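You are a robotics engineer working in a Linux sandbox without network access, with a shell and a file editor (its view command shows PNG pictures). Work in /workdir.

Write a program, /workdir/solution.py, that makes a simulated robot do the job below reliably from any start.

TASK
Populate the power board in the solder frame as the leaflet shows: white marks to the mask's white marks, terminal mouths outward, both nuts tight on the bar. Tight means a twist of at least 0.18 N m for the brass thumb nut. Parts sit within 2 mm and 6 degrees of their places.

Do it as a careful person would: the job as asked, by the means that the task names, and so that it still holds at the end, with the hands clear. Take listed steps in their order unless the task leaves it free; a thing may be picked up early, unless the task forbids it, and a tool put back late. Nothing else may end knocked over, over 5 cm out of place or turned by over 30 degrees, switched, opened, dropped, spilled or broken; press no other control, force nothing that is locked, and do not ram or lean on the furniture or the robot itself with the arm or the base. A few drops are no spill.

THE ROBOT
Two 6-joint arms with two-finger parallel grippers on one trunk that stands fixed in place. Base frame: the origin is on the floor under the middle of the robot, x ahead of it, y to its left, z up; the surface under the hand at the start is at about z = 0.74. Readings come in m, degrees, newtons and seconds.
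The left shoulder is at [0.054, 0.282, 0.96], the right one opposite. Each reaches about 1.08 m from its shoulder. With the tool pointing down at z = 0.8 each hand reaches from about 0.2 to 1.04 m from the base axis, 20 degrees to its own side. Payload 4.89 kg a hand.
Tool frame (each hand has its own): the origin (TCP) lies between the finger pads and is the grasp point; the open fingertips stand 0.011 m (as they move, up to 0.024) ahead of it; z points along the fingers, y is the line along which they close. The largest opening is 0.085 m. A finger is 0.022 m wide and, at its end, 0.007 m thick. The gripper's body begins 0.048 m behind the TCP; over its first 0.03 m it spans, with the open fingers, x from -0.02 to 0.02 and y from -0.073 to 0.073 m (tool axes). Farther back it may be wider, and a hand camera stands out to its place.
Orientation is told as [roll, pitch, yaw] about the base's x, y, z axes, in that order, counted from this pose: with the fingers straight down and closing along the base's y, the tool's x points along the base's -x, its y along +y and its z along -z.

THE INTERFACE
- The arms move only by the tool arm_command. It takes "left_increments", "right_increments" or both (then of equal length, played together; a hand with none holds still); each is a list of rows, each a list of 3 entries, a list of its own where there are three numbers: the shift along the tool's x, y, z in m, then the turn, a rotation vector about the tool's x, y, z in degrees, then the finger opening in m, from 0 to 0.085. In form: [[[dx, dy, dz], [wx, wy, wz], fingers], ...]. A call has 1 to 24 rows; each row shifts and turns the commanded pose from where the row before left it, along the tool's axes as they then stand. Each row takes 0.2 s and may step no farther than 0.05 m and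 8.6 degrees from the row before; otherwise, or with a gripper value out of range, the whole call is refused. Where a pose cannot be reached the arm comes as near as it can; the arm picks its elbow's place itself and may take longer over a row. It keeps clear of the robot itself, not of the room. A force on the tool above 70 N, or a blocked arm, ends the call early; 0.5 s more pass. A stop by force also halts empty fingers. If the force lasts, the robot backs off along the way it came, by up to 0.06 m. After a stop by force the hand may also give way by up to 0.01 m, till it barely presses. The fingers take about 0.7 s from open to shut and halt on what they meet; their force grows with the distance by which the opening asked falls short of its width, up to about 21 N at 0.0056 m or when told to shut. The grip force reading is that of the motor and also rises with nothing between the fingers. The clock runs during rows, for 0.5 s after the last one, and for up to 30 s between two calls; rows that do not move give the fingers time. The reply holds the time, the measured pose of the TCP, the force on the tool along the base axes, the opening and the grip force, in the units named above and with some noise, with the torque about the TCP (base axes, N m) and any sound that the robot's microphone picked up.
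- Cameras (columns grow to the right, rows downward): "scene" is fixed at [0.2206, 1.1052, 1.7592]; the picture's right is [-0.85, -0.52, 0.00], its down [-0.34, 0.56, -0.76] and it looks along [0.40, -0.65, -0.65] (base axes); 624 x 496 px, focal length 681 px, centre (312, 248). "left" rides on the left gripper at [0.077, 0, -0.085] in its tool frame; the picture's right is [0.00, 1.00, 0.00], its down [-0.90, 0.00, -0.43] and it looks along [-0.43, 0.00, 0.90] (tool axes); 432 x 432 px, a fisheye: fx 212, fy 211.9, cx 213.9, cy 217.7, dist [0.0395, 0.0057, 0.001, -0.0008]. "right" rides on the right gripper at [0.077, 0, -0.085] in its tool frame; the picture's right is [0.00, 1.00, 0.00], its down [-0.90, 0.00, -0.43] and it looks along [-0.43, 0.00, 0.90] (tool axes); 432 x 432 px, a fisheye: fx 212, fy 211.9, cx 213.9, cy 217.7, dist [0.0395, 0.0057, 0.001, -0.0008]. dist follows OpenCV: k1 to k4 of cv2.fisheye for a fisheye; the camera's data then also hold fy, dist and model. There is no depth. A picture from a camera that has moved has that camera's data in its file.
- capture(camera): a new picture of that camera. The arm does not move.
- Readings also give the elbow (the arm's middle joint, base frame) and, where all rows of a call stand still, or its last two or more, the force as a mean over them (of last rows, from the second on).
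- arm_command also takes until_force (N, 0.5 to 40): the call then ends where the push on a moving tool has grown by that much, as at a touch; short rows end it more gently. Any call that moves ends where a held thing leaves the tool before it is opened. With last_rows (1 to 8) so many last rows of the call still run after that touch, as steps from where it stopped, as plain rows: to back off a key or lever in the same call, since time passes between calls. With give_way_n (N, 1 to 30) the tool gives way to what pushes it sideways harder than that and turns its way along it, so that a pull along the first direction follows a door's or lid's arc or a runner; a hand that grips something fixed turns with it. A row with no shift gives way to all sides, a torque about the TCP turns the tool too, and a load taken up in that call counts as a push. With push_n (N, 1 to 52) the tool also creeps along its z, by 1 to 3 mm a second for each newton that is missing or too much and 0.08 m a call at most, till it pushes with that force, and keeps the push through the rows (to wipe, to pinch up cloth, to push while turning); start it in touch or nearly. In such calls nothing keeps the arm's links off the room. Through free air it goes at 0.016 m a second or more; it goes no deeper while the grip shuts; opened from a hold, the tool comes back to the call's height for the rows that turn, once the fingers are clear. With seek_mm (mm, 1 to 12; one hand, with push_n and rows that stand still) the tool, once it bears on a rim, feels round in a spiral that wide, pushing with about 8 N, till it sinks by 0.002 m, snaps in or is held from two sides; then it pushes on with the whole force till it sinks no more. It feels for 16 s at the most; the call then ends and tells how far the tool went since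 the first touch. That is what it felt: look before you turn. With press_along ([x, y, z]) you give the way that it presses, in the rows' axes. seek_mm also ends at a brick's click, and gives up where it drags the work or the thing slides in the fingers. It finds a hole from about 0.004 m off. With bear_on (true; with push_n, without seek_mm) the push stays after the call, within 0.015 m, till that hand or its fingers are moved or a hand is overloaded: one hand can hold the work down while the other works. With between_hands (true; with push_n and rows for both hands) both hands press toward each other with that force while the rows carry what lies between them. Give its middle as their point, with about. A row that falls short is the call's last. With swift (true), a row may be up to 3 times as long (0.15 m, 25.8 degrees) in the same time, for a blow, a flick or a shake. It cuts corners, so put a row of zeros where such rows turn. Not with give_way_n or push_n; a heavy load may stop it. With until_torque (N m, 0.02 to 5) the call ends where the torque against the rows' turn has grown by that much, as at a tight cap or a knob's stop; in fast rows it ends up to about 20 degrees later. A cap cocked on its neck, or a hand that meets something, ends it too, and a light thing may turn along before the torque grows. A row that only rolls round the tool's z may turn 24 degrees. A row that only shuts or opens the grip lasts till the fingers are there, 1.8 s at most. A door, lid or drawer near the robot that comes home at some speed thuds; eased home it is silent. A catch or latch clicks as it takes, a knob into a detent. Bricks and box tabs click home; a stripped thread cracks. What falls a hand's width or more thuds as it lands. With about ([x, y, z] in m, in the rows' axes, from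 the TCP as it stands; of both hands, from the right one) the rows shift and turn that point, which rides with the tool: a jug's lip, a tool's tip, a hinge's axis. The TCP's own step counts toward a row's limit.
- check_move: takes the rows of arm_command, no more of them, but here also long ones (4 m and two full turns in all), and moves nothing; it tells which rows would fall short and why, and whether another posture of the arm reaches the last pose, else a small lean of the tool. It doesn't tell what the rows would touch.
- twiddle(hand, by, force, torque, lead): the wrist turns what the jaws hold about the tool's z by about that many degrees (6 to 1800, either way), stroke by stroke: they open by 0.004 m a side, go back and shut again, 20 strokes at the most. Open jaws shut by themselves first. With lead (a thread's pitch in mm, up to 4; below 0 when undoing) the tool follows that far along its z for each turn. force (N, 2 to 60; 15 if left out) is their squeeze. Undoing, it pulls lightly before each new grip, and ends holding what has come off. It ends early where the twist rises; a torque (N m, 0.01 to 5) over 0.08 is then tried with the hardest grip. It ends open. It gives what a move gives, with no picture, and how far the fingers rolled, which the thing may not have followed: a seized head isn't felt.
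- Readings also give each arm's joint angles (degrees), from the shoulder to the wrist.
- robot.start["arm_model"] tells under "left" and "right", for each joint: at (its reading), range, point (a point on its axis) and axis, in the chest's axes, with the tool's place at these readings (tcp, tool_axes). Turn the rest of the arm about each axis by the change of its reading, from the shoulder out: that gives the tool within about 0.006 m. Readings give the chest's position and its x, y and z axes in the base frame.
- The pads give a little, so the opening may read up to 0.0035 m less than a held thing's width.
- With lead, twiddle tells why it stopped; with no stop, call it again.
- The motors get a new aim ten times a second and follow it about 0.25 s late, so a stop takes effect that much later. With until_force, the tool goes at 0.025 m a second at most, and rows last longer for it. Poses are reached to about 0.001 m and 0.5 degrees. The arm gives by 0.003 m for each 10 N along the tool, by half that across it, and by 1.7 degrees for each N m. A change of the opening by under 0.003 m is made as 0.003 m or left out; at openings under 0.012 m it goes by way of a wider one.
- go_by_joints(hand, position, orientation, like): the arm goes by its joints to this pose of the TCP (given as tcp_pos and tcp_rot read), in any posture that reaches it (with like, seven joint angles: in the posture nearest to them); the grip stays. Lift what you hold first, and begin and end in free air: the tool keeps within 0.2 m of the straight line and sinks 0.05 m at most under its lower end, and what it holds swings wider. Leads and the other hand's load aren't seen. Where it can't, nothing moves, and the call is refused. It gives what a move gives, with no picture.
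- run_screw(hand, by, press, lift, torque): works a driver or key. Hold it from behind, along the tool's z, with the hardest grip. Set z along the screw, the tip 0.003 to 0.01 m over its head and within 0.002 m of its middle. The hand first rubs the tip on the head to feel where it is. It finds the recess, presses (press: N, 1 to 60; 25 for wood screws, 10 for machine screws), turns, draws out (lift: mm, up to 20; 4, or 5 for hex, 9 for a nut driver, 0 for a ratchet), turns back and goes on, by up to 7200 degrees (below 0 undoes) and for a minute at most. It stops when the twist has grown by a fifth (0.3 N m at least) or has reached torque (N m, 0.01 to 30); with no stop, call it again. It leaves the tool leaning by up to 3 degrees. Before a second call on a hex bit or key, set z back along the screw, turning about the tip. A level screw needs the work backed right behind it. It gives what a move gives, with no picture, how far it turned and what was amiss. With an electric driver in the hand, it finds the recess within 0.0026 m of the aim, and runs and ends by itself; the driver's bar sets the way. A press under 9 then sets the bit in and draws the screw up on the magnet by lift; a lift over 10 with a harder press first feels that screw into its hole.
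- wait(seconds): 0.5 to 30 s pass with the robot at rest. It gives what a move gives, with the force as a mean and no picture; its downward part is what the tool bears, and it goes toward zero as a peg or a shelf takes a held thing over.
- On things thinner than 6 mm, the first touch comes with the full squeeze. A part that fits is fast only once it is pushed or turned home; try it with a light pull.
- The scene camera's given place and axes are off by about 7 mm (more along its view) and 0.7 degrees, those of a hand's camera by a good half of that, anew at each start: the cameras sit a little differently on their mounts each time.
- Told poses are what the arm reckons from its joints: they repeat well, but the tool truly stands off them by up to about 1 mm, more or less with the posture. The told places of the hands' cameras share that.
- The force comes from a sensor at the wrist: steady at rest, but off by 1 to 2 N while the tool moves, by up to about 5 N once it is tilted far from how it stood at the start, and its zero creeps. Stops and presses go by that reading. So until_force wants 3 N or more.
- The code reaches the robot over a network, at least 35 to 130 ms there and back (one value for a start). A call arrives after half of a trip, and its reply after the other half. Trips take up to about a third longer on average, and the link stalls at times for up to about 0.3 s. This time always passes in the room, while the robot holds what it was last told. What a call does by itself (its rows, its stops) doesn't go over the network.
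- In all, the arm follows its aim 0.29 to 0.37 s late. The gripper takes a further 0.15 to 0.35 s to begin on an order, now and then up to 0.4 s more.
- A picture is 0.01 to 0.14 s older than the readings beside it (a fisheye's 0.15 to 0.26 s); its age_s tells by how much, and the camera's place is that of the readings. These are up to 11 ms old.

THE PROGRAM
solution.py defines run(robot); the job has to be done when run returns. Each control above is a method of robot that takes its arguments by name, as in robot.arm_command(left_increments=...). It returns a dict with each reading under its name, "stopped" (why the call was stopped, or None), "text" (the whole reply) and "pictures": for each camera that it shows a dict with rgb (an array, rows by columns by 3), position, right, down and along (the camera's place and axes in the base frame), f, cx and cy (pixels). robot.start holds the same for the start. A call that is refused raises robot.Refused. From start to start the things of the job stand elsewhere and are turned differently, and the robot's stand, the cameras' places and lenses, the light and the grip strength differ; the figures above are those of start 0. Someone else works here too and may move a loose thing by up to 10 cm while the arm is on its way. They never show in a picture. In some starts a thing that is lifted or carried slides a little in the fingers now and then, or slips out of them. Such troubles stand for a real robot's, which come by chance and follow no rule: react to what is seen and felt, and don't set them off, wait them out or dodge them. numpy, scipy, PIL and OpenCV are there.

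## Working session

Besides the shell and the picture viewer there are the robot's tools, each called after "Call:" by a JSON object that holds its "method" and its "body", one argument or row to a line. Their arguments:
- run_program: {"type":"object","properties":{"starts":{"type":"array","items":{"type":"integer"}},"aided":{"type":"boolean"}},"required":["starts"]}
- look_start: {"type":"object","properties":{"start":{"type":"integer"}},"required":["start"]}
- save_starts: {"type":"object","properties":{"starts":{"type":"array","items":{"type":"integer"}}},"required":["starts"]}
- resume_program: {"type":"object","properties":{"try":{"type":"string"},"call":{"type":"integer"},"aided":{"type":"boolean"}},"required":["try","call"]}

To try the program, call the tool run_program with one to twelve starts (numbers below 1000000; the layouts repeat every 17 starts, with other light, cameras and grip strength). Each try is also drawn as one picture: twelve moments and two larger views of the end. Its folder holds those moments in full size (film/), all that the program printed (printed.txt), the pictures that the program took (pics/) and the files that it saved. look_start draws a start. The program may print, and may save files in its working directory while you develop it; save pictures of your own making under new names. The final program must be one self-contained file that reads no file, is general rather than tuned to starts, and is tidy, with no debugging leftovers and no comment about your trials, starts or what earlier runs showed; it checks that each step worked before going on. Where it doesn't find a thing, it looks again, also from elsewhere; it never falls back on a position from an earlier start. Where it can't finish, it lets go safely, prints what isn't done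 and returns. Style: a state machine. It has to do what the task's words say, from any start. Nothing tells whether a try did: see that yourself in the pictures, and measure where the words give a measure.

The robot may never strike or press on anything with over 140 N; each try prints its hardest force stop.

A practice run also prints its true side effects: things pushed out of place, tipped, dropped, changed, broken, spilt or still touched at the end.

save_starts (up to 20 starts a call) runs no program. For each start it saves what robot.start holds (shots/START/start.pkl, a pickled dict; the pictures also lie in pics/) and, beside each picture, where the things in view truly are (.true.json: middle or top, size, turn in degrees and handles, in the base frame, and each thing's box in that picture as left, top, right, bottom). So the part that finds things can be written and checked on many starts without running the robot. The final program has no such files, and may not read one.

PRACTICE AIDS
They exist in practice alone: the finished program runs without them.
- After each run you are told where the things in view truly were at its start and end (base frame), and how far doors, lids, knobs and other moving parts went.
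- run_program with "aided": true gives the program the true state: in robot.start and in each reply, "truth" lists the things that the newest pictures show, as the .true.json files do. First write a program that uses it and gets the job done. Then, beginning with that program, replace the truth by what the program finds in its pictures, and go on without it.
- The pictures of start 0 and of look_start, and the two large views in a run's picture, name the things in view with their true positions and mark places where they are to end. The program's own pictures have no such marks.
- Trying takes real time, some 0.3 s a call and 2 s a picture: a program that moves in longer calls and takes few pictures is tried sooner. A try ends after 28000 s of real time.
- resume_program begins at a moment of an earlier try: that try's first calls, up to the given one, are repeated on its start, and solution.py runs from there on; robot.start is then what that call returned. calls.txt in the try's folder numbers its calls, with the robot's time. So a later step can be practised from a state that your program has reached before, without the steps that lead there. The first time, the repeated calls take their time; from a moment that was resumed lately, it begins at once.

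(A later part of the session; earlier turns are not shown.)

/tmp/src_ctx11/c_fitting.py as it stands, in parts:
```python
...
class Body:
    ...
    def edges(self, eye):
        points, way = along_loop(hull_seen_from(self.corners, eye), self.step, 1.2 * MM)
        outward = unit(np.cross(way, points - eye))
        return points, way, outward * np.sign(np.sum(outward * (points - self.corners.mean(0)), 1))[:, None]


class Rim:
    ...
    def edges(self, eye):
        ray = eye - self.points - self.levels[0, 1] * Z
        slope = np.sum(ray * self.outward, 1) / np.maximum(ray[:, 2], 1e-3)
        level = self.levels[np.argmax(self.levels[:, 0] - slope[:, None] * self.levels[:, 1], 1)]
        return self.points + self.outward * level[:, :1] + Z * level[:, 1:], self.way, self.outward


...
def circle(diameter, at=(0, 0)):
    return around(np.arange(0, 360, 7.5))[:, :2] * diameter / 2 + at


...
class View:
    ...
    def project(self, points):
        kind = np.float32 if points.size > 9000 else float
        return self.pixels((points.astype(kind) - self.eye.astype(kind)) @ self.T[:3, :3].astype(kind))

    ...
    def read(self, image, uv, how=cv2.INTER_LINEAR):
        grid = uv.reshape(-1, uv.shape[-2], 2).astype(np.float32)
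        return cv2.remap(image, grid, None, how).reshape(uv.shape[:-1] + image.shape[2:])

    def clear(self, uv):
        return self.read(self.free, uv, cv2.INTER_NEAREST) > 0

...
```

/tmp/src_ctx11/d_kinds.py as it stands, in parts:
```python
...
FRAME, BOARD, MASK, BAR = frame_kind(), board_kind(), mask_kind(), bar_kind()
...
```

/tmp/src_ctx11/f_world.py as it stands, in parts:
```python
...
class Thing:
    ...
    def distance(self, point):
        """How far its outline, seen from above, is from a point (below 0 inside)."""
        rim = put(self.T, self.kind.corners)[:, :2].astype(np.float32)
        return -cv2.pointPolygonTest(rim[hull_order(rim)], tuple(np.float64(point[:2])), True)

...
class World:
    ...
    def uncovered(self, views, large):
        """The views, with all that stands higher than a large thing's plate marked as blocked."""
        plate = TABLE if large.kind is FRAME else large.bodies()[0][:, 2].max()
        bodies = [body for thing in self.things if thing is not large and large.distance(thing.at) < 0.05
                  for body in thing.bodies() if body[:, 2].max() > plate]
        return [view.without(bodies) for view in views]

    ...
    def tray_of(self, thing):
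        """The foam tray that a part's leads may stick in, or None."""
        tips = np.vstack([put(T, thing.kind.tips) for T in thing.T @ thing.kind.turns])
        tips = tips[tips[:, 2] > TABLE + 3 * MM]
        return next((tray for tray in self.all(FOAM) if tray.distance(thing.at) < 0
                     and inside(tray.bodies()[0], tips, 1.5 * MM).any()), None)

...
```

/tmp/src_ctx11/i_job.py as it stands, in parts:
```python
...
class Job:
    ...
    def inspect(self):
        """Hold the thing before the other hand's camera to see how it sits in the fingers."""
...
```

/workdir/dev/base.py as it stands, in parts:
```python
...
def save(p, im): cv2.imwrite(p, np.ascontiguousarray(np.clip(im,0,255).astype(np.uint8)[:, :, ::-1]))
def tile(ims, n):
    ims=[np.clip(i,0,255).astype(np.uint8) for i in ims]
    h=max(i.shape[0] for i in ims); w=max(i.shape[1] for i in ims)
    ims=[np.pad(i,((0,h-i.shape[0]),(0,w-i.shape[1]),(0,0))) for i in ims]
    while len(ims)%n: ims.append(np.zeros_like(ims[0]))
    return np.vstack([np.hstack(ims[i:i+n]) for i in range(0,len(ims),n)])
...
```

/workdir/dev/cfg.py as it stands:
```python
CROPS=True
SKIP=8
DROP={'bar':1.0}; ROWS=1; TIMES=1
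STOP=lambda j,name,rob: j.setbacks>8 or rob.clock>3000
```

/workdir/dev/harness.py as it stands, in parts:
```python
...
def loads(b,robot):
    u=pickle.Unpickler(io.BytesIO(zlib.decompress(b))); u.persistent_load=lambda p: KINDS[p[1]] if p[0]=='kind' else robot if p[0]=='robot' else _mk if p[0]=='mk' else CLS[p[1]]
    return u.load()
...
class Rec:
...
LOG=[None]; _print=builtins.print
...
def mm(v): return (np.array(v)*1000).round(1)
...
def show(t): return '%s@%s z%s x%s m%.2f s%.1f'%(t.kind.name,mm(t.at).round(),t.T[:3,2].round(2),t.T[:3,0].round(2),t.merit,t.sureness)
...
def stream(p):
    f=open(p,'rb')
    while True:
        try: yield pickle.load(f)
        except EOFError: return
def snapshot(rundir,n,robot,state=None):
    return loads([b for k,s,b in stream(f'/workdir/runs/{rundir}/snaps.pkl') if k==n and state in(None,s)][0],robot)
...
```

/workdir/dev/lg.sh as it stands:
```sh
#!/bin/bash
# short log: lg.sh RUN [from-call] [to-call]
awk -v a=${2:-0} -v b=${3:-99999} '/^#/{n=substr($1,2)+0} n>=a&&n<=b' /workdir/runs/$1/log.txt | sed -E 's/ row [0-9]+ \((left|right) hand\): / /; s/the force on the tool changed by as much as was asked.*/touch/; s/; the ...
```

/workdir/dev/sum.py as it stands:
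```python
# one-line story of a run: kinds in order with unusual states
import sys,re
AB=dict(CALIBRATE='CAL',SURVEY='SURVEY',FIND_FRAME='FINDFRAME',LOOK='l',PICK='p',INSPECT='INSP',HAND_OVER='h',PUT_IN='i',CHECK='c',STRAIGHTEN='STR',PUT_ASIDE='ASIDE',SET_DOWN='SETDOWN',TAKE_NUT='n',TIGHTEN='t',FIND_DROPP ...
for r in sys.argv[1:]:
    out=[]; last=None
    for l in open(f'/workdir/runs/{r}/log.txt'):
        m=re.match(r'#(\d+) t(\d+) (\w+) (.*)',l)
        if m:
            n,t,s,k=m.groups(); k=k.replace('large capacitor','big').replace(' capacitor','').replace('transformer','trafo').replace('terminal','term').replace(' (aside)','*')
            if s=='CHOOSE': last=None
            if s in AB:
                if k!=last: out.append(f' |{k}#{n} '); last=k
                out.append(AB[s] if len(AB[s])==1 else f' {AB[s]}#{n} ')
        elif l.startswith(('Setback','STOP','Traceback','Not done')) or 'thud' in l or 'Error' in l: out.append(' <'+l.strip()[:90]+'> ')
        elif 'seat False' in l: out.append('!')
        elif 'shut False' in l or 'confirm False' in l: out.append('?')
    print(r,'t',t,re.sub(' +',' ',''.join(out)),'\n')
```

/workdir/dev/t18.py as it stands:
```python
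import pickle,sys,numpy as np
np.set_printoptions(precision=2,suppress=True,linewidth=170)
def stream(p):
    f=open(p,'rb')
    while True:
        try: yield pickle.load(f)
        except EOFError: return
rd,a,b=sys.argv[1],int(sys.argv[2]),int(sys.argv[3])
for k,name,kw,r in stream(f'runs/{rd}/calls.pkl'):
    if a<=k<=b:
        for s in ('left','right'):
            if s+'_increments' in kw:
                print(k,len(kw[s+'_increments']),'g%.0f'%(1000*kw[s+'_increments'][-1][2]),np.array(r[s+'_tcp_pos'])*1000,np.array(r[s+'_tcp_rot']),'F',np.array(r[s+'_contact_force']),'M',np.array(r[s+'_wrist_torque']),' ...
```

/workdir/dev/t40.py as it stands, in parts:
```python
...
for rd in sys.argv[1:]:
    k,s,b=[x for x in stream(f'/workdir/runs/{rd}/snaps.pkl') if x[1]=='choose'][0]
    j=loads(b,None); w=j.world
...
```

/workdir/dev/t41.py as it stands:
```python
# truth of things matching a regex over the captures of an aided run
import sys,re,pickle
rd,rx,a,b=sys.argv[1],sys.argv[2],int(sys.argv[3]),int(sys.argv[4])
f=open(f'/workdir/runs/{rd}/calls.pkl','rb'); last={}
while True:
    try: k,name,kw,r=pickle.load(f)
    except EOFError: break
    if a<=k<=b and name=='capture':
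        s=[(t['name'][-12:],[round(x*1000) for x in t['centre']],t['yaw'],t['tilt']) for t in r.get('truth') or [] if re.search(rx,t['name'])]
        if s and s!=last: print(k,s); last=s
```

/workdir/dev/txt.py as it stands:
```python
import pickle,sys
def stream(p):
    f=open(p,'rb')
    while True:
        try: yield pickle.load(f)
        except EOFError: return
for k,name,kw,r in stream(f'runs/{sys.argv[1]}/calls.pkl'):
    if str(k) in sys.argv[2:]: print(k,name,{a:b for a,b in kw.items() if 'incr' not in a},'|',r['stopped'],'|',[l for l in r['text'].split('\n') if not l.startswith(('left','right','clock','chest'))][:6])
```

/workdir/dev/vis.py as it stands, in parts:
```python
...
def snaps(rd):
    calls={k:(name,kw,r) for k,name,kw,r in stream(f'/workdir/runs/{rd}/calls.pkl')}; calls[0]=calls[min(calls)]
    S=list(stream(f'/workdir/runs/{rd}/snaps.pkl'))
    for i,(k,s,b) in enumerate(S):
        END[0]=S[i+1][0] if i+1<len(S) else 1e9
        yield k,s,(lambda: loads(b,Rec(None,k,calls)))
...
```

View /workdir/v/a.png

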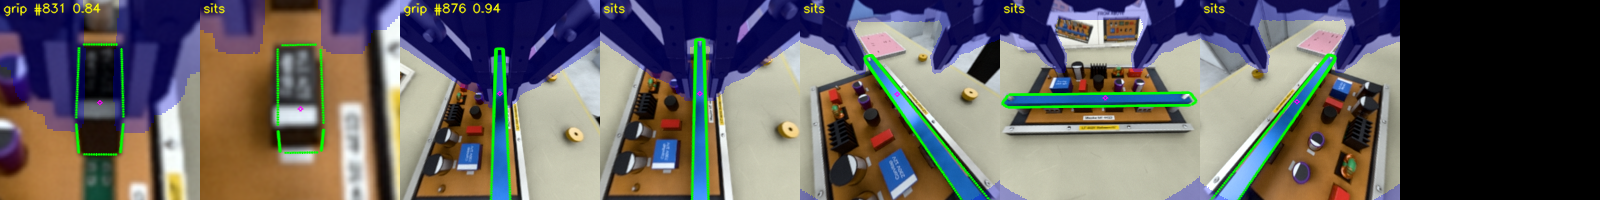

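```bash
cd /workdir && sed -n 140,251p src/c_fitting.py; cat dev/pic.py
```

```text
        green = self.table_tint(cast, (0.04, 0.03))[1]
        self.rgb *= (TABLE_COLOUR / green / np.exp([cast[0], 0, cast[1]])).astype(np.float32)

    def map(self, name):
        """A picture-sized map: "light", its log "shade", "ridge" (thin light lines) or the evidence for colours."""
        if name not in self.maps:
            if name == "light":
                self.maps[name] = self.rgb.min(2)
            elif name == "shade":
                self.maps[name] = np.log(self.map("light") + 15)
            elif name == "ridge":
                thin = cv2.morphologyEx(self.map("light"), cv2.MORPH_TOPHAT, np.ones((5, 5), np.uint8))
                self.maps[name] = cv2.dilate(thin, cv2.getStructuringElement(cv2.MORPH_CROSS, (3, 3)))
            else:
                self.maps[name] = colour_evidence(cv2.GaussianBlur(self.rgb, (0, 0), 0.6), name)
            for old in list(self.maps)[:-5]:
                del self.maps[old]
        return self.maps[name]

    def pixels(self, Q):
        """Where points given in the camera's frame show."""
        x, y = Q[..., 0], Q[..., 1]
        r = np.sqrt(x * x + y * y) + 1e-12
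        off = np.minimum(np.arctan2(r, Q[..., 2]), 1.9)
        t, (k1, k2, k3, k4) = off * off, self.bend
        scale = off * (1 + t * (k1 + t * (k2 + t * (k3 + t * k4)))) / r
        return np.stack([x * scale * self.focal[0] + self.middle[0], y * scale * self.focal[1] + self.middle[1]], -1)

    def project(self, points):
        kind = np.float32 if points.size > 9000 else float
        return self.pixels((points.astype(kind) - self.eye.astype(kind)) @ self.T[:3, :3].astype(kind))

    def without(self, bodies, margin=2):
        """The same view with the pixels of these convex bodies marked as blocked."""
        other = copy.copy(self)
        other.free = self.free.copy()
        for corners in bodies:
            if put(inv(self.T), corners)[:, 2].max() > 0.005:
                rim = self.project(along_loop(hull_seen_from(corners, self.eye), 1.5 * MM)[0])
                rim = [np.round(rim * 8).astype(np.int32)]
                cv2.fillPoly(other.free, rim, 0, shift=3)
                cv2.polylines(other.free, rim, True, 0, 2 * margin + 1, shift=3)
        return other

    def read(self, image, uv, how=cv2.INTER_LINEAR):
        grid = uv.reshape(-1, uv.shape[-2], 2).astype(np.float32)
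        return cv2.remap(image, grid, None, how).reshape(uv.shape[:-1] + image.shape[2:])

    def clear(self, uv):
        return self.read(self.free, uv, cv2.INTER_NEAREST) > 0

    def find_edges(self, T, piece, reach):
        """Search across each model edge for the picture's edge: (points, normals, offsets, number sought)."""
        points, way, outward = piece.edges(put(inv(T), self.eye))
        if not len(points):
            return points, np.zeros((0, 2)), np.zeros(0), 0
        uv = self.project(put(T, points))
        along = unit(self.project(put(T, points + 1e-4 * way)) - uv)
        normal = along[:, ::-1] * [1, -1]
        normal *= np.sign(np.sum(normal * (self.project(put(T, points + 1e-4 * outward)) - uv), 1))[:, None]
        s = np.arange(-reach - 1, reach + 1.01, 0.5)
        line = uv[:, None] + s[:, None] * normal[:, None]
        colours = sum(self.read(self.rgb, line + k * along[:, None], cv2.INTER_CUBIC) for k in (-1, 0, 1)) / 3
        change = colours[:, :-2] - colours[:, 2:]
        rise = np.linalg.norm(change, axis=2) if piece.tone is None else change @ unit(np.array(piece.tone))
        inner = rise[:, 1:-1]
        peaks = inner * (inner >= rise[:, :-2]) * (inner >= rise[:, 2:]) * self.clear(line)[:, 2:-2]
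        best = np.argmax(peaks * np.exp(-0.7 * (s[2:-2] / reach) ** 2), 1)
        rows = np.arange(len(best))
        a, b, c = rise[rows, best], rise[rows, best + 1], rise[rows, best + 2]
        offset = s[best + 2] + 0.25 * np.clip((a - c) / np.minimum(a - 2 * b + c, -1e-6), -1, 1)
        seen = self.clear(uv)
        ok = seen & (peaks[rows, best] > 7)
        return points[ok], normal[ok], (np.sum(normal * uv, 1) + offset)[ok], int(seen.sum())


def fit_outline(views, pieces, place, spread, reaches_px=(5, 3, 2, 1.5), mount=None):
    """Fit parameters so that the model's edges meet the pictures' edges.

    place(x, k) is the model's pose for view k and spread the prior deviation of each parameter;
    mount(x), if given, is the camera's correction. Returns x and the share of edge points that agree.
    """
    spread = np.asarray(spread, float)
    x, share = np.zeros(len(spread)), 0.0

    def camera(view, x):
        return view.T if mount is None else view.told @ mount(x)

    def misfit(x):
        return np.concatenate([np.sum(view.pixels(put(inv(camera(view, x)) @ place(x, k), points)) * normal, 1) - level
                               for k, (view, (points, normal, level)) in enumerate(zip(views, found))])

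    for reach in reaches_px:
        found, sought = [], 0
        for k, view in enumerate(views):
            T = view.T @ inv(camera(view, x)) @ place(x, k)
            hits = [view.find_edges(T, piece, reach) for piece in pieces]
            found.append([np.concatenate([hit[i] for hit in hits]) for i in range(3)])
            sought += sum(hit[3] for hit in hits)
        r = misfit(x)
        if len(r) < 8:
            return x, 0.0
        slope = np.stack([(misfit(x + 1e-5 * e) - r) / 1e-5 for e in np.eye(len(x))], 1)
        step = np.zeros(len(x))
        for width in np.geomspace(0.6 * reach, max(0.2 * reach, 0.4), 8):
            weight = 0.7 / (1 + ((r + slope @ step) / width) ** 2) ** 2 / width ** 2
            step = -np.linalg.solve(slope.T @ (weight[:, None] * slope) + np.diag(spread ** -2.0),
                                    slope.T @ (weight * r) + x * spread ** -2.0)
        x = x + step
        share = np.sum(abs(misfit(x)) < 0.7) / max(sought, 1)
    return x, share

# raw pictures of a run: pic.py RUN call call ...
import sys
exec(open('/workdir/dev/harness.py').read())
rd=sys.argv[1]; want=[int(a) for a in sys.argv[2:]]; ims=[]
caps=[(k,kw,r) for k,name,kw,r in stream(f'/workdir/runs/{rd}/calls.pkl') if name=='capture']
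for w in want:
    k,kw,r=next(c for c in caps if c[0]>=w); im=cv2.imdecode(r['pictures'][kw['camera']]['rgb'],1).copy(); cv2.putText(im,str(k),(3,14),0,.5,(255,255,0),1); ims.append(im)
save('/workdir/v/a.png',tile(ims,3))
```

```bash
cd /workdir && cat > /tmp/a2.py <<'EOF'
exec(open('/workdir/dev/harness.py').read()); LOG[0]=io.StringIO()
import sys,inspect
_print(inspect.getsource(zoom) if 0 else '')
rd=sys.argv[1]; ims=[]
calls={k:(name,kw,r) for k,name,kw,r in stream(f'/workdir/runs/{rd}/calls.pkl')}; calls[0]=calls[min(calls)]
f0=World.fit_frame
def ff(w,views,rough=False):
    m=w.all(MASK)[0]; was=m.T.copy(); r=f0(w,views,rough)
    for v in w.uncovered(views,m)[:1]:
        im=cv2.resize(np.clip(v.rgb,0,255).astype(np.uint8),None,fx=2,fy=2,interpolation=cv2.INTER_CUBIC)
        im[cv2.resize(v.free,None,fx=2,fy=2)==0]//=2
        for T,c in ((was,(0,255,0)),(m.T,(255,0,255))):
            for p in MASK.edges:
                pts=p.edges(put(inv(T),v.eye))[0]
                uv=v.project(put(T,pts))
                for q in uv[v.clear(uv)]: cv2.circle(im,tuple(np.round((q+.25)*2).astype(int)),1,c,-1)
        ims.append(im)
    return r
World.fit_frame=ff
for k,s,b in stream(f'/workdir/runs/{rd}/snaps.pkl'):
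    if k in map(int,sys.argv[2:]) and s in('put_in','check'):
        j=loads(b,Rec(None,k,calls))
        try: getattr(j,s)()
        except (Stop,Setback) as e: _print(e)
save('/workdir/v/a.png',tile(ims[:2],2))
EOF
python3 /tmp/a2.py 041_start55 804 828; grep -n "MASK" src/d_kinds.py
```

```text
205:LEDGE, BOARD_TOP, PLATE_TOP, MASK_TOP, SHOULDER, BAR_TOP, STUD_TOP = 8.4, 10.0, 13.0, 18.0, 37.3, 47.3, 59.0
269:FRAME, BOARD, MASK, BAR = frame_kind(), board_kind(), mask_kind(), bar_kind()
```

View /workdir/v/a.png

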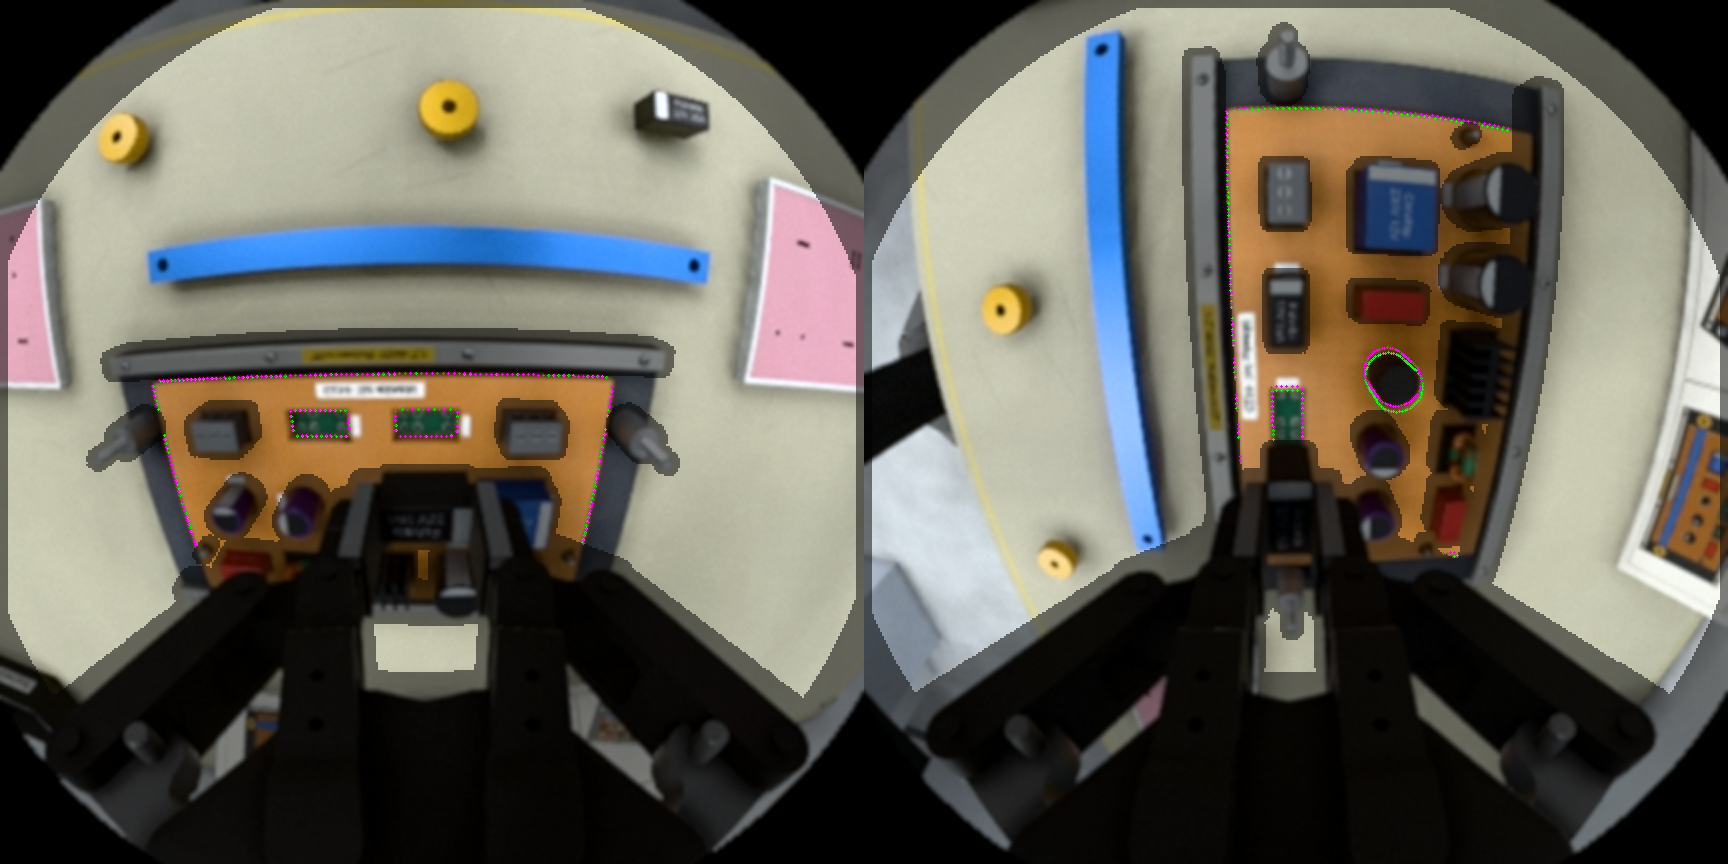

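```bash
cd /workdir && sed -n 200,272p src/d_kinds.py; grep -n "def refine" -A14 src/e_finding.py; cat runs/03[4-9]*/log.txt runs/041*/log.txt | grep "fit_large mask 1" | awk '{print substr($4,1,3)}' | sort | uniq -c
```

```text
                [Cue(block(range(-8, 9, 2), [6 * s], (1.5, 2.8)), block(range(-8, 9, 2), [6 * s], (-1.5, -2.8)),
                     s * Y, 35.0) for s in (1, -1)], pale="pink white", alike=(0, 180))
PARTS = {CHOKE: 1, BIG: 2, FILM: 2, TRANSFORMER: 1, PURPLE: 2, TERMINAL: 2, RELAY: 2, NUT: 2}

# The frame's axes: x along its length, y away from the posts, z up from the table.
LEDGE, BOARD_TOP, PLATE_TOP, MASK_TOP, SHOULDER, BAR_TOP, STUD_TOP = 8.4, 10.0, 13.0, 18.0, 37.3, 47.3, 59.0
PITCH, THREAD = 1.0 * MM, 6.2 * MM
POSTS = [(-128, -44), (128, -44)]
PINS = [(-107.6, 36), (107.6, 36)]
HEAT_SINK = (0, 44)

# The leaflet's step, the part, the middle of its window, and the turn that brings mark to mark or mouth outward.
WINDOWS = [(4, CHOKE, (43, 43), 0), (4, BIG, (-43, 43), 90), (4, BIG, (-80, 43), 90),
           (5, FILM, (80, 43), 0), (5, FILM, (-30, 0), 90), (5, TRANSFORMER, (-70, 0), 0),
           (6, PURPLE, (38, 0), 180), (6, PURPLE, (76, 0), 90),
           (7, TERMINAL, (-75, -44), 0), (7, TERMINAL, (75, -44), 0), (7, RELAY, (-26, -44), 0), (7, RELAY, (26, -44), 0)]


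def window_outline(kind, at, yaw):
    width, depth = np.ptp(kind.solids[0][:, :2], axis=0) / MM + 0.6
    return circle(width, at) if kind.round else oblong(*((depth, width) if yaw % 180 else (width, depth)), at)


def frame_kind():
    posts = [drum(7.5, PLATE_TOP, SHOULDER, 24, at) for at in POSTS]
    solids = []
    for x, y, top in ((96, 60, LEDGE), (101, 65, PLATE_TOP)):
        solids += [slab(142 - x, 148, 0, top, ((142 + x) / 2 * s, 0)) for s in (1, -1)]
        solids += [slab(284, 74 - y, 0, top, (0, (74 + y) / 2 * s)) for s in (1, -1)]
    solids += [slab(284, 10, 0, 19, (0, 79 * s)) for s in (1, -1)] + posts
    solids += [drum(2.6, SHOULDER, STUD_TOP, 8, at) for at in POSTS] + [drum(2, PLATE_TOP, 25, 8, at) for at in PINS]
    edges = [Rim(oblong(192, 120), [(0, 3), (0, 8)], DARK, hole=True)]
    edges += [Rim(oblong(284, 10, (0, 79 * s)), [(0, 19)], WHITE) for s in (1, -1)] + [Body(post) for post in posts]
    label = np.arange(-28, 29, 4)
    cues = [Cue(block(label, [79], [19]), block(label, [-79], [19]), Z),
            Cue(block((-128, 128), (-47, -41), [SHOULDER]), block((-128, 128), (47, 41), [SHOULDER]), Z)]
    return Kind("frame", "slate", solids, edges, cues, shades=["black grey"] * len(solids))


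def board_kind():
    sink = slab(34, 20, 1.6, 33.6, HEAT_SINK)
    spots = block((-12, -6, 0, 6, 12), (40, 44, 48), [12])
    return Kind("board", "green", [slab(200, 128, 0, 1.6), sink],
                [Rim(oblong(200, 128), [(0, 1.6), (0, 0)], None), Body(sink, DARK, 1.5)],
                [Cue(spots * [1, -1, 1], spots, Z, 30.0)], faces=[(0, sink), (90, sink)], shades=["green", "black grey"])


def mask_kind():
    knob = drum(10, 15, 35)
    edges = [Rim(oblong(230, 136), [(0, 5), (0, 0)], (1, 0, -1)), Body(knob, DARK, 1.2)]
    edges += [Rim(window_outline(*window[1:]), [(0, 2.6), (0, 0)], (1, 0, -1), hole=True) for window in WINDOWS]
    label = block(np.arange(-22, 23, 4), (-64.5, -59.5), [5])
    return Kind("mask", "orange", [slab(230, 136, 0, 5), knob], edges, [Cue(label, label * [1, -1, 1], Z)],
                faces=[(angle, knob) for angle in range(0, 180, 15)], shades=["orange", "black"])


def bar_kind():
    body, pads, middle = brick(274, 16, 10), np.array([-75, -26, 26, 75]), brick(40, 16, 10)
    cues = [Cue(block((-119, 119), (-2, 2), [z]), block((-128, 128), (-1, 1), [z]), np.sign(z) * Z, 1.2, "blue")
            for z in (5, -5)]
    on, off = (np.add.outer(pads, steps).ravel() for steps in ((-4, 0, 4), (-16, -13, 13, 16)))
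    cues += [Cue(block(off, [6 * s], [-7.2]), block(on, [6 * s], [-7.2]), s * Y, 0.6, "shade", 0.0) for s in (1, -1)]
    cues.append(Cue(block(on, (-3, 3), [-9]), block(off, (-3, 3), [-5]), -Z, 1.2, "black", 0.0))
    kind = Kind("bar", "blue", [body] + [slab(15, 12, -9, -5, (x, 0)) for x in pads], [Body(body, step=1.5)], cues,
                HALF_TURNS[::2], BOX_RESTS[:2], [(90, middle)], alike=(0, 180), shades=["blue"] + ["black"] * 4)
    kind.ends = [(Z, middle * MM)]
    return kind


FRAME, BOARD, MASK, BAR = frame_kind(), board_kind(), mask_kind(), bar_kind()
FOAM = Kind("foam", "pink", [slab(178, 116, 0, 11)], [Rim(oblong(170, 108), [(0, 11)], (0, -1, 0))],
            turns=HALF_TURNS[:1])
LEAFLET_WIDTH, LEAFLET_HEIGHT, LEAFLET_RUN = 427, 260, 150
102:def refine(kind, T, views, play, lean, reaches_px=(4, 3, 2, 1.5)):
103-    """Fit a pose to the edges, free by about play (m) along and lean (rad) about the base's axes."""
104-    spread = np.r_[np.broadcast_to(play, 3), np.broadcast_to(lean, 3)]
105-    x, share = fit_outline(views, kind.edges, lambda x, k: nudged(T, x), spread, reaches_px)
106-    return nudged(T, x), share
107-
108-
109-def orient(kind, T, views, trust=0.0):
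110-    """Of the poses with this outline, the one that the cues speak for, and by how much over any unlike one."""
111-    if not kind.cues:
112-        return T, 9.0
113-    poses = T @ kind.turns
114-    alike = np.array([turn(Z, yaw)[:3, :3] for yaw in kind.alike])
115-
116-    def nearness(P):
      1 0.4
     20 0.5
     38 0.6
     99 0.7
    165 0.8
     89 0.9
      4 1.0
```

```bash
cd /workdir && python3 dev/sum.py 041_start62 | cut -c1-1200; sh dev/lg.sh 041_start62 395 520 | cut -c1-150 | head -120
```

```text
041_start62 t 2926  |board#0 CAL#0 |board#51 lpic |mask#71 lp ASIDE#85 lpic |choke#112 lphi INSP#144 ic |big#167 lphic |big#220 lphic STR#278 c |film#293 lph <Setback in state hand_over: the film capacitor slipped out> DROPPED#310 lphic |film#361 lphic |trafo#407 lpi! INSP#429 i! INSP#444 SETDOWN#452 ASIDE#452 <Setback in state put_aside: the spot is not free> RECOVER#458 SETDOWN#459 ASIDE#459 lpi! INSP#488 i! INSP#503 i! INSP#518 i! SETDOWN#533 ASIDE#533 lpi! INSP#562 i! INSP#577 i! INSP#592 i! SETDOWN#607 ASIDE#607 lpi! INSP#635 i! INSP#650 i! INSP#665 ic |purple#683 lphic STR#732 c |purple#744 lp ASIDE#769 lphic |term#819 lp ASIDE#845 lphic |term#896 l |term#904 SURVEY#904 |term#936 l |term#944 l |term#952 l |term#960 SURVEY#960 |term#992 l |term#1000 l |term#1008 SURVEY#1008 <STOP SKIPPED terminal> |relay#1040 lpic |relay#1063 lpic |bar#1086 lp <Setback in state lift: the bar slipped out> DROPPED#1098 |bar#1105 lpi <Setback in state put_in: the bar slipped out> DROPPED#1120 |bar#1127 lp <Setback in state lift: the bar slipped out> DROPPED#1139 |bar#1146 lphi INSP#1177 ic |nut#1185 lpintt <STOP stop rule>  

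#400 t878 CHECK film
 fit_large mask 1 0.89 [-0.3 0.5 1.2] yaw -0.09
 sits 1 0.2mm 0.5deg [-0.3 0.2 0.3] [0. 0.2 -0.7] s0.17
 TRUE red film [0.3 -0.6 -3.2] yaw-goal 0.5 tilt 0
 fit_large mask 3 0.66 [0.3 -0.4 0.8] yaw -0.05
 sits 3 0.8mm 1.0deg [-0.1 0.6 -0.8] [0.3 0.7 -0.4] s0.93
 TRUE red film [0.1 -0.2 -2.8] yaw-goal 0.5 tilt 0
#407 t891 LOOK transformer
 fit_large foam 4 0.75 [-1.9 0.2 0.1] yaw -0.07
 identify blue [770. 532.] transformer@[772. 534. 765.] z[-0.01 -0. 1.] x[0.13 0.99 0.] m1.73 s1.0
 plan left tilt 1 w [33.] merit [1.5] spot None
#415 t907 PICK transformer
 confirm True [0.3 0.3 -0.6]
 feel short 0.4
 shut True gap 32.9 width 33.0 F [-0.6 -0.1 0.5]
 fit_grip left 1 share 1.00 move [-0.1 0. -0.] [-0. -0.2 0.] gap 32.9
#422 t925 PUT_IN transformer
 fit_grip left 1 share 1.00 move [-0. 0. 0.1] [-0. -0.2 0.] gap 33.1
 fit_large mask 1 0.53 [-0.2 0.8 0.9] yaw 0.13
 feel short 48.1
 feel short 49.0
 seat False off [0.6 -0.2 47.5] F [-0.7 0. -1.8] tilt 1
#429 t936 INSPECT transformer
 fit_grip left 2 share 0.98 move [0. -0.1 0.8] [0.5 -5.8 0.2] off [-1.7 0.1 0.3] gap 33.1
#437 t954 PUT_IN transformer
 fit_grip left 1 share 0.98 move [0.1 0. 0.] [-0. 0.2 0.] gap 33.1
 fit_large mask 1 0.79 [-0.7 -0.9 1.2] yaw -0.16
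 feel short 31.7
 feel short 31.9
 seat False off [-0.5 -0.4 30.4] F [0.2 0.6 1.1] tilt 6
#444 t964 INSPECT transformer
 fit_grip left 2 share 0.91 move [-0.7 0. 2.3] [-0.2 -1.5 -0.3] off [-0.8 1.2 0.2] gap 32.9
#452 t982 SET_DOWN transformer
#452 t982 PUT_ASIDE transformer
 fit_grip left 1 share 0.97 move [-0. 0. -0.] [-0. -0.1 0.] gap 32.9
 feel short 29.3 3.0
 feel short 29.3 5.0
Setback in state put_aside: the spot is not free
#458 t994 RECOVER transformer
#459 t996 SET_DOWN transformer
#459 t996 PUT_ASIDE transformer
 fit_grip left 1 share 1.00 move [-0. 0. -0.] [-0. -0.1 0.] gap 32.9
 feel short 1.1 3.0
#465 t1012 LOOK transformer
 identify blue [760. 110.] transformer@[761. 111. 758.] z[-0. -0. 1.] x[1. -0.01 0.] m1.78 s0.9
 plan left tilt 0 w [33.] merit [1.5] spot None
#473 t1027 PICK transformer
 confirm True [0. -0. -0.7]
 feel short 0.2
 shut True gap 33.1 width 33.0 F [0.2 0.9 2.5]
 fit_grip left 1 share 0.96 move [-0.3 -0. -0.1] [0. -0.5 -0.] gap 33.1
#481 t1073 PUT_IN transformer
 fit_grip left 1 share 0.94 move [0.3 -0. -0.3] [-0.1 3.7 -0.3] gap 33.1
 fit_large mask 1 0.72 [0.3 -0.1 1.5] yaw 0.03
 feel short 32.6
 feel short 32.5
 seat False off [-0.3 0.2 31.] F [-0.1 1.2 0.5] tilt 4
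#488 t1085 INSPECT transformer
 fit_grip left 2 share 0.93 move [-0.6 -0. 0.6] [-0. -3.6 -0.3] off [-1.4 0.2 0.8] gap 33.1
#496 t1104 PUT_IN transformer
 fit_grip left 1 share 0.98 move [0.4 0. -0.4] [-0.2 3.4 0.] gap 32.9
 fit_large mask 1 0.78 [-0.4 -0.1 1.4] yaw -0.00
 feel short 32.0
 feel short 32.2
 seat False off [0.2 -0.1 30.7] F [-0.1 1. 0.5] tilt 3
#503 t1114 INSPECT transformer
 fit_grip left 2 share 0.99 move [-0.3 -0.1 0.3] [0.5 -3.7 0.6] off [-1.6 -0.2 0.8] gap 32.9
#511 t1133 PUT_IN transformer
 fit_grip left 1 share 1.00 move [0.1 -0. -0.] [0. 0.2 -0.] gap 32.9
 fit_large mask 1 0.75 [0.2 -0. 1.1] yaw 0.01
 feel short 31.3
 feel short 31.2
 seat False off [0. 0.6 29.7] F [0. 0.7 0.9] tilt 0
#518 t1144 INSPECT transformer
 fit_grip left 2 share 0.91 move [-0. 0. -0.] [-0. -0. -0.] off [-1.6 -0.2 1.5] gap 32.9
```

```bash
cd /workdir && python3 dev/t41.py 041_start62 'large|film|frame' 280 700 | cut -c1-330 | head -30; python3 dev/pic.py 041_start62 300 314 340 402 424 467; python3 dev/txt.py 041_start62 309 310
```

```text
288 [('solder frame', [895, 186, 769], 87.0, 0), ('ck capacitor', [848, 108, 766], 177.0, 0), ('ck capacitor', [850, 145, 766], 176.0, 0), ('lm capacitor', [614, -201, 746], -52.0, 90), ('lm capacitor', [768, 157, 746], 163.0, 90)]
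309 [('solder frame', [895, 186, 769], 87.0, 0), ('ck capacitor', [848, 108, 766], 177.0, 0), ('ck capacitor', [850, 145, 766], 176.0, 0), ('lm capacitor', [614, -201, 820], -51.0, 90), ('lm capacitor', [768, 157, 746], 163.0, 90)]
313 [('solder frame', [895, 186, 769], 87.0, 0), ('ck capacitor', [848, 108, 766], 177.0, 0), ('ck capacitor', [850, 145, 766], 176.0, 0), ('lm capacitor', [746, -69, 757], 69.0, 90), ('lm capacitor', [768, 157, 746], 163.0, 90)]
332 [('solder frame', [895, 186, 769], 87.0, 0), ('ck capacitor', [848, 108, 766], 177.0, 0), ('ck capacitor', [850, 145, 766], 176.0, 0), ('lm capacitor', [746, -69, 818], 69.0, 90), ('lm capacitor', [768, 157, 746], 163.0, 90)]
334 [('solder frame', [895, 186, 769], 87.0, 0), ('ck capacitor', [848, 108, 766], 177.0, 0), ('ck capacitor', [850, 145, 766], 176.0, 0), ('lm capacitor', [742, -5, 827], 0.0, 44), ('lm capacitor', [768, 157, 746], 163.0, 90)]
348 [('solder frame', [895, 186, 769], 87.0, 0), ('ck capacitor', [848, 108, 766], 177.0, 0), ('ck capacitor', [850, 145, 766], 176.0, 0), ('lm capacitor', [859, 268, 824], 86.0, 0), ('lm capacitor', [768, 157, 746], 163.0, 90)]
355 [('solder frame', [895, 186, 769], 87.0, 0), ('ck capacitor', [848, 108, 766], 177.0, 0), ('ck capacitor', [850, 145, 766], 176.0, 0), ('lm capacitor', [857, 269, 759], 87.0, 0), ('lm capacitor', [768, 157, 746], 163.0, 90)]
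377 [('solder frame', [895, 186, 769], 87.0, 0), ('ck capacitor', [848, 108, 766], 177.0, 0), ('ck capacitor', [850, 145, 766], 176.0, 0), ('lm capacitor', [857, 269, 759], 87.0, 0), ('lm capacitor', [767, 157, 819], 162.0, 90)]
379 [('solder frame', [895, 186, 769], 87.0, 0), ('ck capacitor', [848, 108, 766], 177.0, 0), ('ck capacitor', [850, 145, 766], 176.0, 0), ('lm capacitor', [857, 269, 759], 87.0, 0), ('lm capacitor', [742, -7, 825], 180.0, 48)]
388 [('solder frame', [895, 186, 769], 87.0, 0), ('ck capacitor', [848, 108, 766], 177.0, 0), ('ck capacitor', [850, 145, 766], 176.0, 0), ('lm capacitor', [857, 269, 759], 87.0, 0), ('lm capacitor', [743, -7, 825], 180.0, 48)]
394 [('solder frame', [895, 186, 769], 87.0, 0), ('ck capacitor', [848, 108, 766], 177.0, 0), ('ck capacitor', [850, 145, 766], 176.0, 0), ('lm capacitor', [857, 269, 759], 87.0, 0), ('lm capacitor', [893, 156, 825], -3.0, 1)]
401 [('solder frame', [895, 186, 769], 87.0, 0), ('ck capacitor', [848, 108, 766], 177.0, 0), ('ck capacitor', [850, 145, 766], 176.0, 0), ('lm capacitor', [857, 269, 759], 87.0, 0), ('lm capacitor', [894, 156, 759], -3.0, 0)]
424 [('solder frame', [895, 186, 769], 87.0, 0), ('ck capacitor', [861, 102, 770], -104.0, 89), ('ck capacitor', [855, 144, 768], -163.0, 66), ('lm capacitor', [857, 269, 759], 86.0, 0), ('lm capacitor', [893, 156, 759], -4.0, 0)]
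430 [('solder frame', [895, 186, 769], 87.0, 0), ('ck capacitor', [861, 103, 770], -103.0, 90), ('ck capacitor', [855, 144, 768], -163.0, 66), ('lm capacitor', [857, 269, 759], 86.0, 0), ('lm capacitor', [893, 156, 759], -4.0, 0)]
445 [('solder frame', [895, 186, 769], 87.0, 0), ('ck capacitor', [861, 102, 770], -106.0, 90), ('ck capacitor', [855, 144, 768], -163.0, 66), ('lm capacitor', [857, 269, 759], 86.0, 0), ('lm capacitor', [893, 156, 759], -4.0, 0)]
461 [('solder frame', [895, 186, 769], 87.0, 0), ('ck capacitor', [861, 102, 770], -106.0, 90), ('ck capacitor', [855, 144, 768], -163.0, 67), ('lm capacitor', [857, 269, 759], 86.0, 0), ('lm capacitor', [893, 156, 759], -4.0, 0)]
489 [('solder frame', [895, 186, 769], 87.0, 0), ('ck capacitor', [861, 102, 770], -109.0, 89), ('ck capacitor', [855, 144, 768], -163.0, 67), ('lm capacitor', [857, 269, 759], 86.0, 0), ('lm capacitor', [893, 156, 759], -4.0, 0)]
504 [('solder frame', [895, 186, 769], 87.0, 0), ('ck capacitor', [861, 102, 770], -108.0, 90), ('ck capacitor', [855, 144, 768], -163.0, 67), ('lm capacitor', [857, 269, 759], 86.0, 0), ('lm capacitor', [893, 156, 759], -4.0, 0)]
519 [('solder frame', [895, 186, 769], 87.0, 0), ('ck capacitor', [861, 101, 770], -110.0, 90), ('ck capacitor', [855, 144, 768], -163.0, 67), ('lm capacitor', [857, 269, 759], 86.0, 0), ('lm capacitor', [893, 156, 759], -4.0, 0)]
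593 [('solder frame', [895, 186, 769], 87.0, 0), ('ck capacitor', [861, 101, 770], -111.0, 89), ('ck capacitor', [855, 144, 768], -163.0, 67), ('lm capacitor', [857, 269, 759], 86.0, 0), ('lm capacitor', [893, 156, 759], -4.0, 0)]
609 [('solder frame', [895, 186, 769], 87.0, 0), ('ck capacitor', [861, 101, 770], -110.0, 90), ('ck capacitor', [855, 144, 768], -163.0, 67), ('lm capacitor', [857, 269, 759], 87.0, 0), ('lm capacitor', [893, 156, 759], -4.0, 0)]
666 [('solder frame', [895, 186, 769], 87.0, 0), ('ck capacitor', [861, 100, 770], -111.0, 90), ('ck capacitor', [855, 144, 768], -163.0, 67), ('lm capacitor', [857, 269, 759], 87.0, 0), ('lm capacitor', [893, 156, 759], -4.0, 0)]
683 [('solder frame', [895, 186, 769], 87.0, 0), ('ck capacitor', [858, 96, 770], -139.0, 89), ('ck capacitor', [854, 144, 767], -163.0, 68), ('lm capacitor', [857, 269, 759], 87.0, 0), ('lm capacitor', [893, 156, 759], -4.0, 0)]
309 capture {'camera': 'right'} | None | ['taken']
310 arm_command {} | stopped in row 12 (right hand): the held thing left the tool; the commanded pose is now the measured one | ['stopped in row 12 (right hand): the held thing left the tool; the commanded pose is now the measured one']
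```

View /workdir/v/a.png

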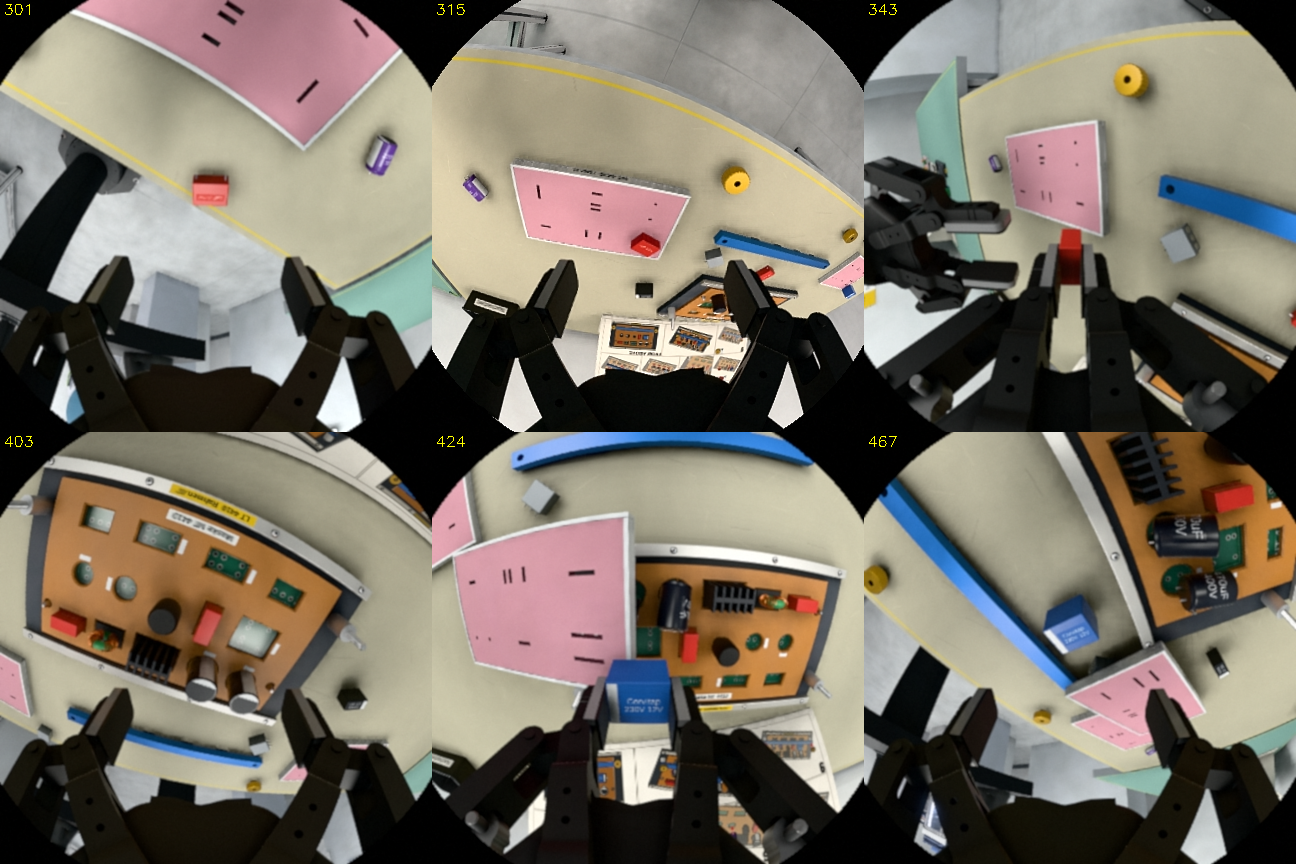

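```bash
cd /workdir && cat > /tmp/a3.py <<'EOF'
exec(open('/workdir/dev/harness.py').read()); LOG[0]=io.StringIO()
j=snapshot('041_start62',415,None,'pick'); t=j.thing
_print(show(t)); _print(mm(put(t.T,t.kind.tips)))
for f in j.world.all(FOAM): _print(show(f),f.distance(t.at), mm(put(inv(f.T),put(t.T,t.kind.tips))))
_print(j.world.tray_of(t))
EOF
python3 /tmp/a3.py; grep -n "def inside" -A8 src/*.py; python3 dev/t41.py 041_start62 'transformer|foam|tray' 0 430 | cut -c1-250 | head -5; python3 dev/t18.py 041_start62 415 428;  python3 dev/pic.py 041_start62 408 410 412 414 416 421
```

```text
transformer@[771. 534. 765.] z[-0.01 -0.    1.  ] x[0.12 0.99 0.  ] m1.73 s1.0
[[780.2 523.  747.4]
 [760.3 525.4 747.2]
 [782.2 539.8 747.4]
 [762.4 542.2 747.2]]
foam@[ 728. -132.  740.] z[-0.01  0.    1.  ] x[-0.11  0.99 -0.  ] m1.00 s0.0 0.5718084592334415 [[ 646.  -122.8    7.9]
 [ 650.5 -103.4    7.9]
 [ 662.5 -126.7    8. ]
 [ 667.1 -107.2    8. ]]
foam@[720. 447. 741.] z[-0. -0.  1.] x[0.09 1.   0.  ] m1.00 s0.0 0.0026514811801706425 [[ 81.4 -52.8   6.3]
 [ 82.  -32.8   6.2]
 [ 98.4 -53.3   6.3]
 [ 99.  -33.3   6.2]]
None
src/e_finding.py:133:def inside(corners, points, margin=0.0):
src/e_finding.py-134-    planes = ConvexHull(corners).equations
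src/e_finding.py-135-    near = ((points >= corners.min(0) - margin) & (points <= corners.max(0) + margin)).all(-1)
src/e_finding.py-136-    near[near] = (points[near] @ planes[:, :-1].T + planes[:, -1]).max(-1) <= margin
src/e_finding.py-137-    return near
src/e_finding.py-138-
src/e_finding.py-139-
src/e_finding.py-140-VOXEL = 1.5 * MM
src/e_finding.py-141-
3 [(' transformer', [771, 534, 763], 83.0, 0)]
422 [(' transformer', [771, 534, 827], 83.0, 2)]
424 [(' transformer', [890, 116, 830], 87.0, 3)]
430 [(' transformer', [891, 117, 835], 87.0, 5)]
416 23 g45 [770.6 533.8 826.9] [ 0.5 -0.3 -7.4] F [-0.4  0.  -0.3] M [ 0.02 -0.11  0.02] 45.1 
418 1 g45 [771.6 534.9 814.1] [ 0.  -0.6 -6.9] F [-0.3  0.7 -0.5] M [-0.06 -0.07  0.  ] 45.1 
419 11 g45 [771.4 533.7 786.6] [ 0.4 -0.6 -7. ] F [-0.3  0.5 -0.3] M [-0.03 -0.07  0.  ] 45.1 
420 2 g0 [771.4 533.7 786.7] [ 0.4 -0.5 -7.1] F [-0.6 -0.1  0.5] M [ 0.03 -0.06 -0.1 ] 32.9 
421 7 g0 [771.7 534.4 850.9] [ 0.7 -0.8 -7. ] F [ 0.1  0.1 -1.3] M [ 0.17  0.38 -0.29] 32.9 
423 14 g0 [890.6 116.  854.3] [-0.1  0.  -3.6] F [ 0.3  0.3 -3.1] M [ 0.   -0.38  0.2 ] 33.1 
425 1 g0 [891.4 116.8 846.1] [ 0.   0.1 -3.4] F [-1.1  0.5 -2. ] M [-0.08 -0.17  0.  ] 32.9 
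426 17 g0 [890.1 117.2 832.9] [-0.1  1.7 -4.5] F [-0.4  0.1 -0.3] M [ 0.    0.42 -0.31] 32.9 S
427 4 g0 [892.2 117.1 836.7] [ 0.2 -1.2 -2.3] F [-1.3  0.2 -1.6] M [ 0.05  0.13 -0.2 ] 32.9 
428 15 g0 [892.  116.9 833.8] [ 0.2 -1.2 -2.2] F [-0.7  0.  -1.8] M [ 0.07  0.2  -0.23] 32.9 S
```

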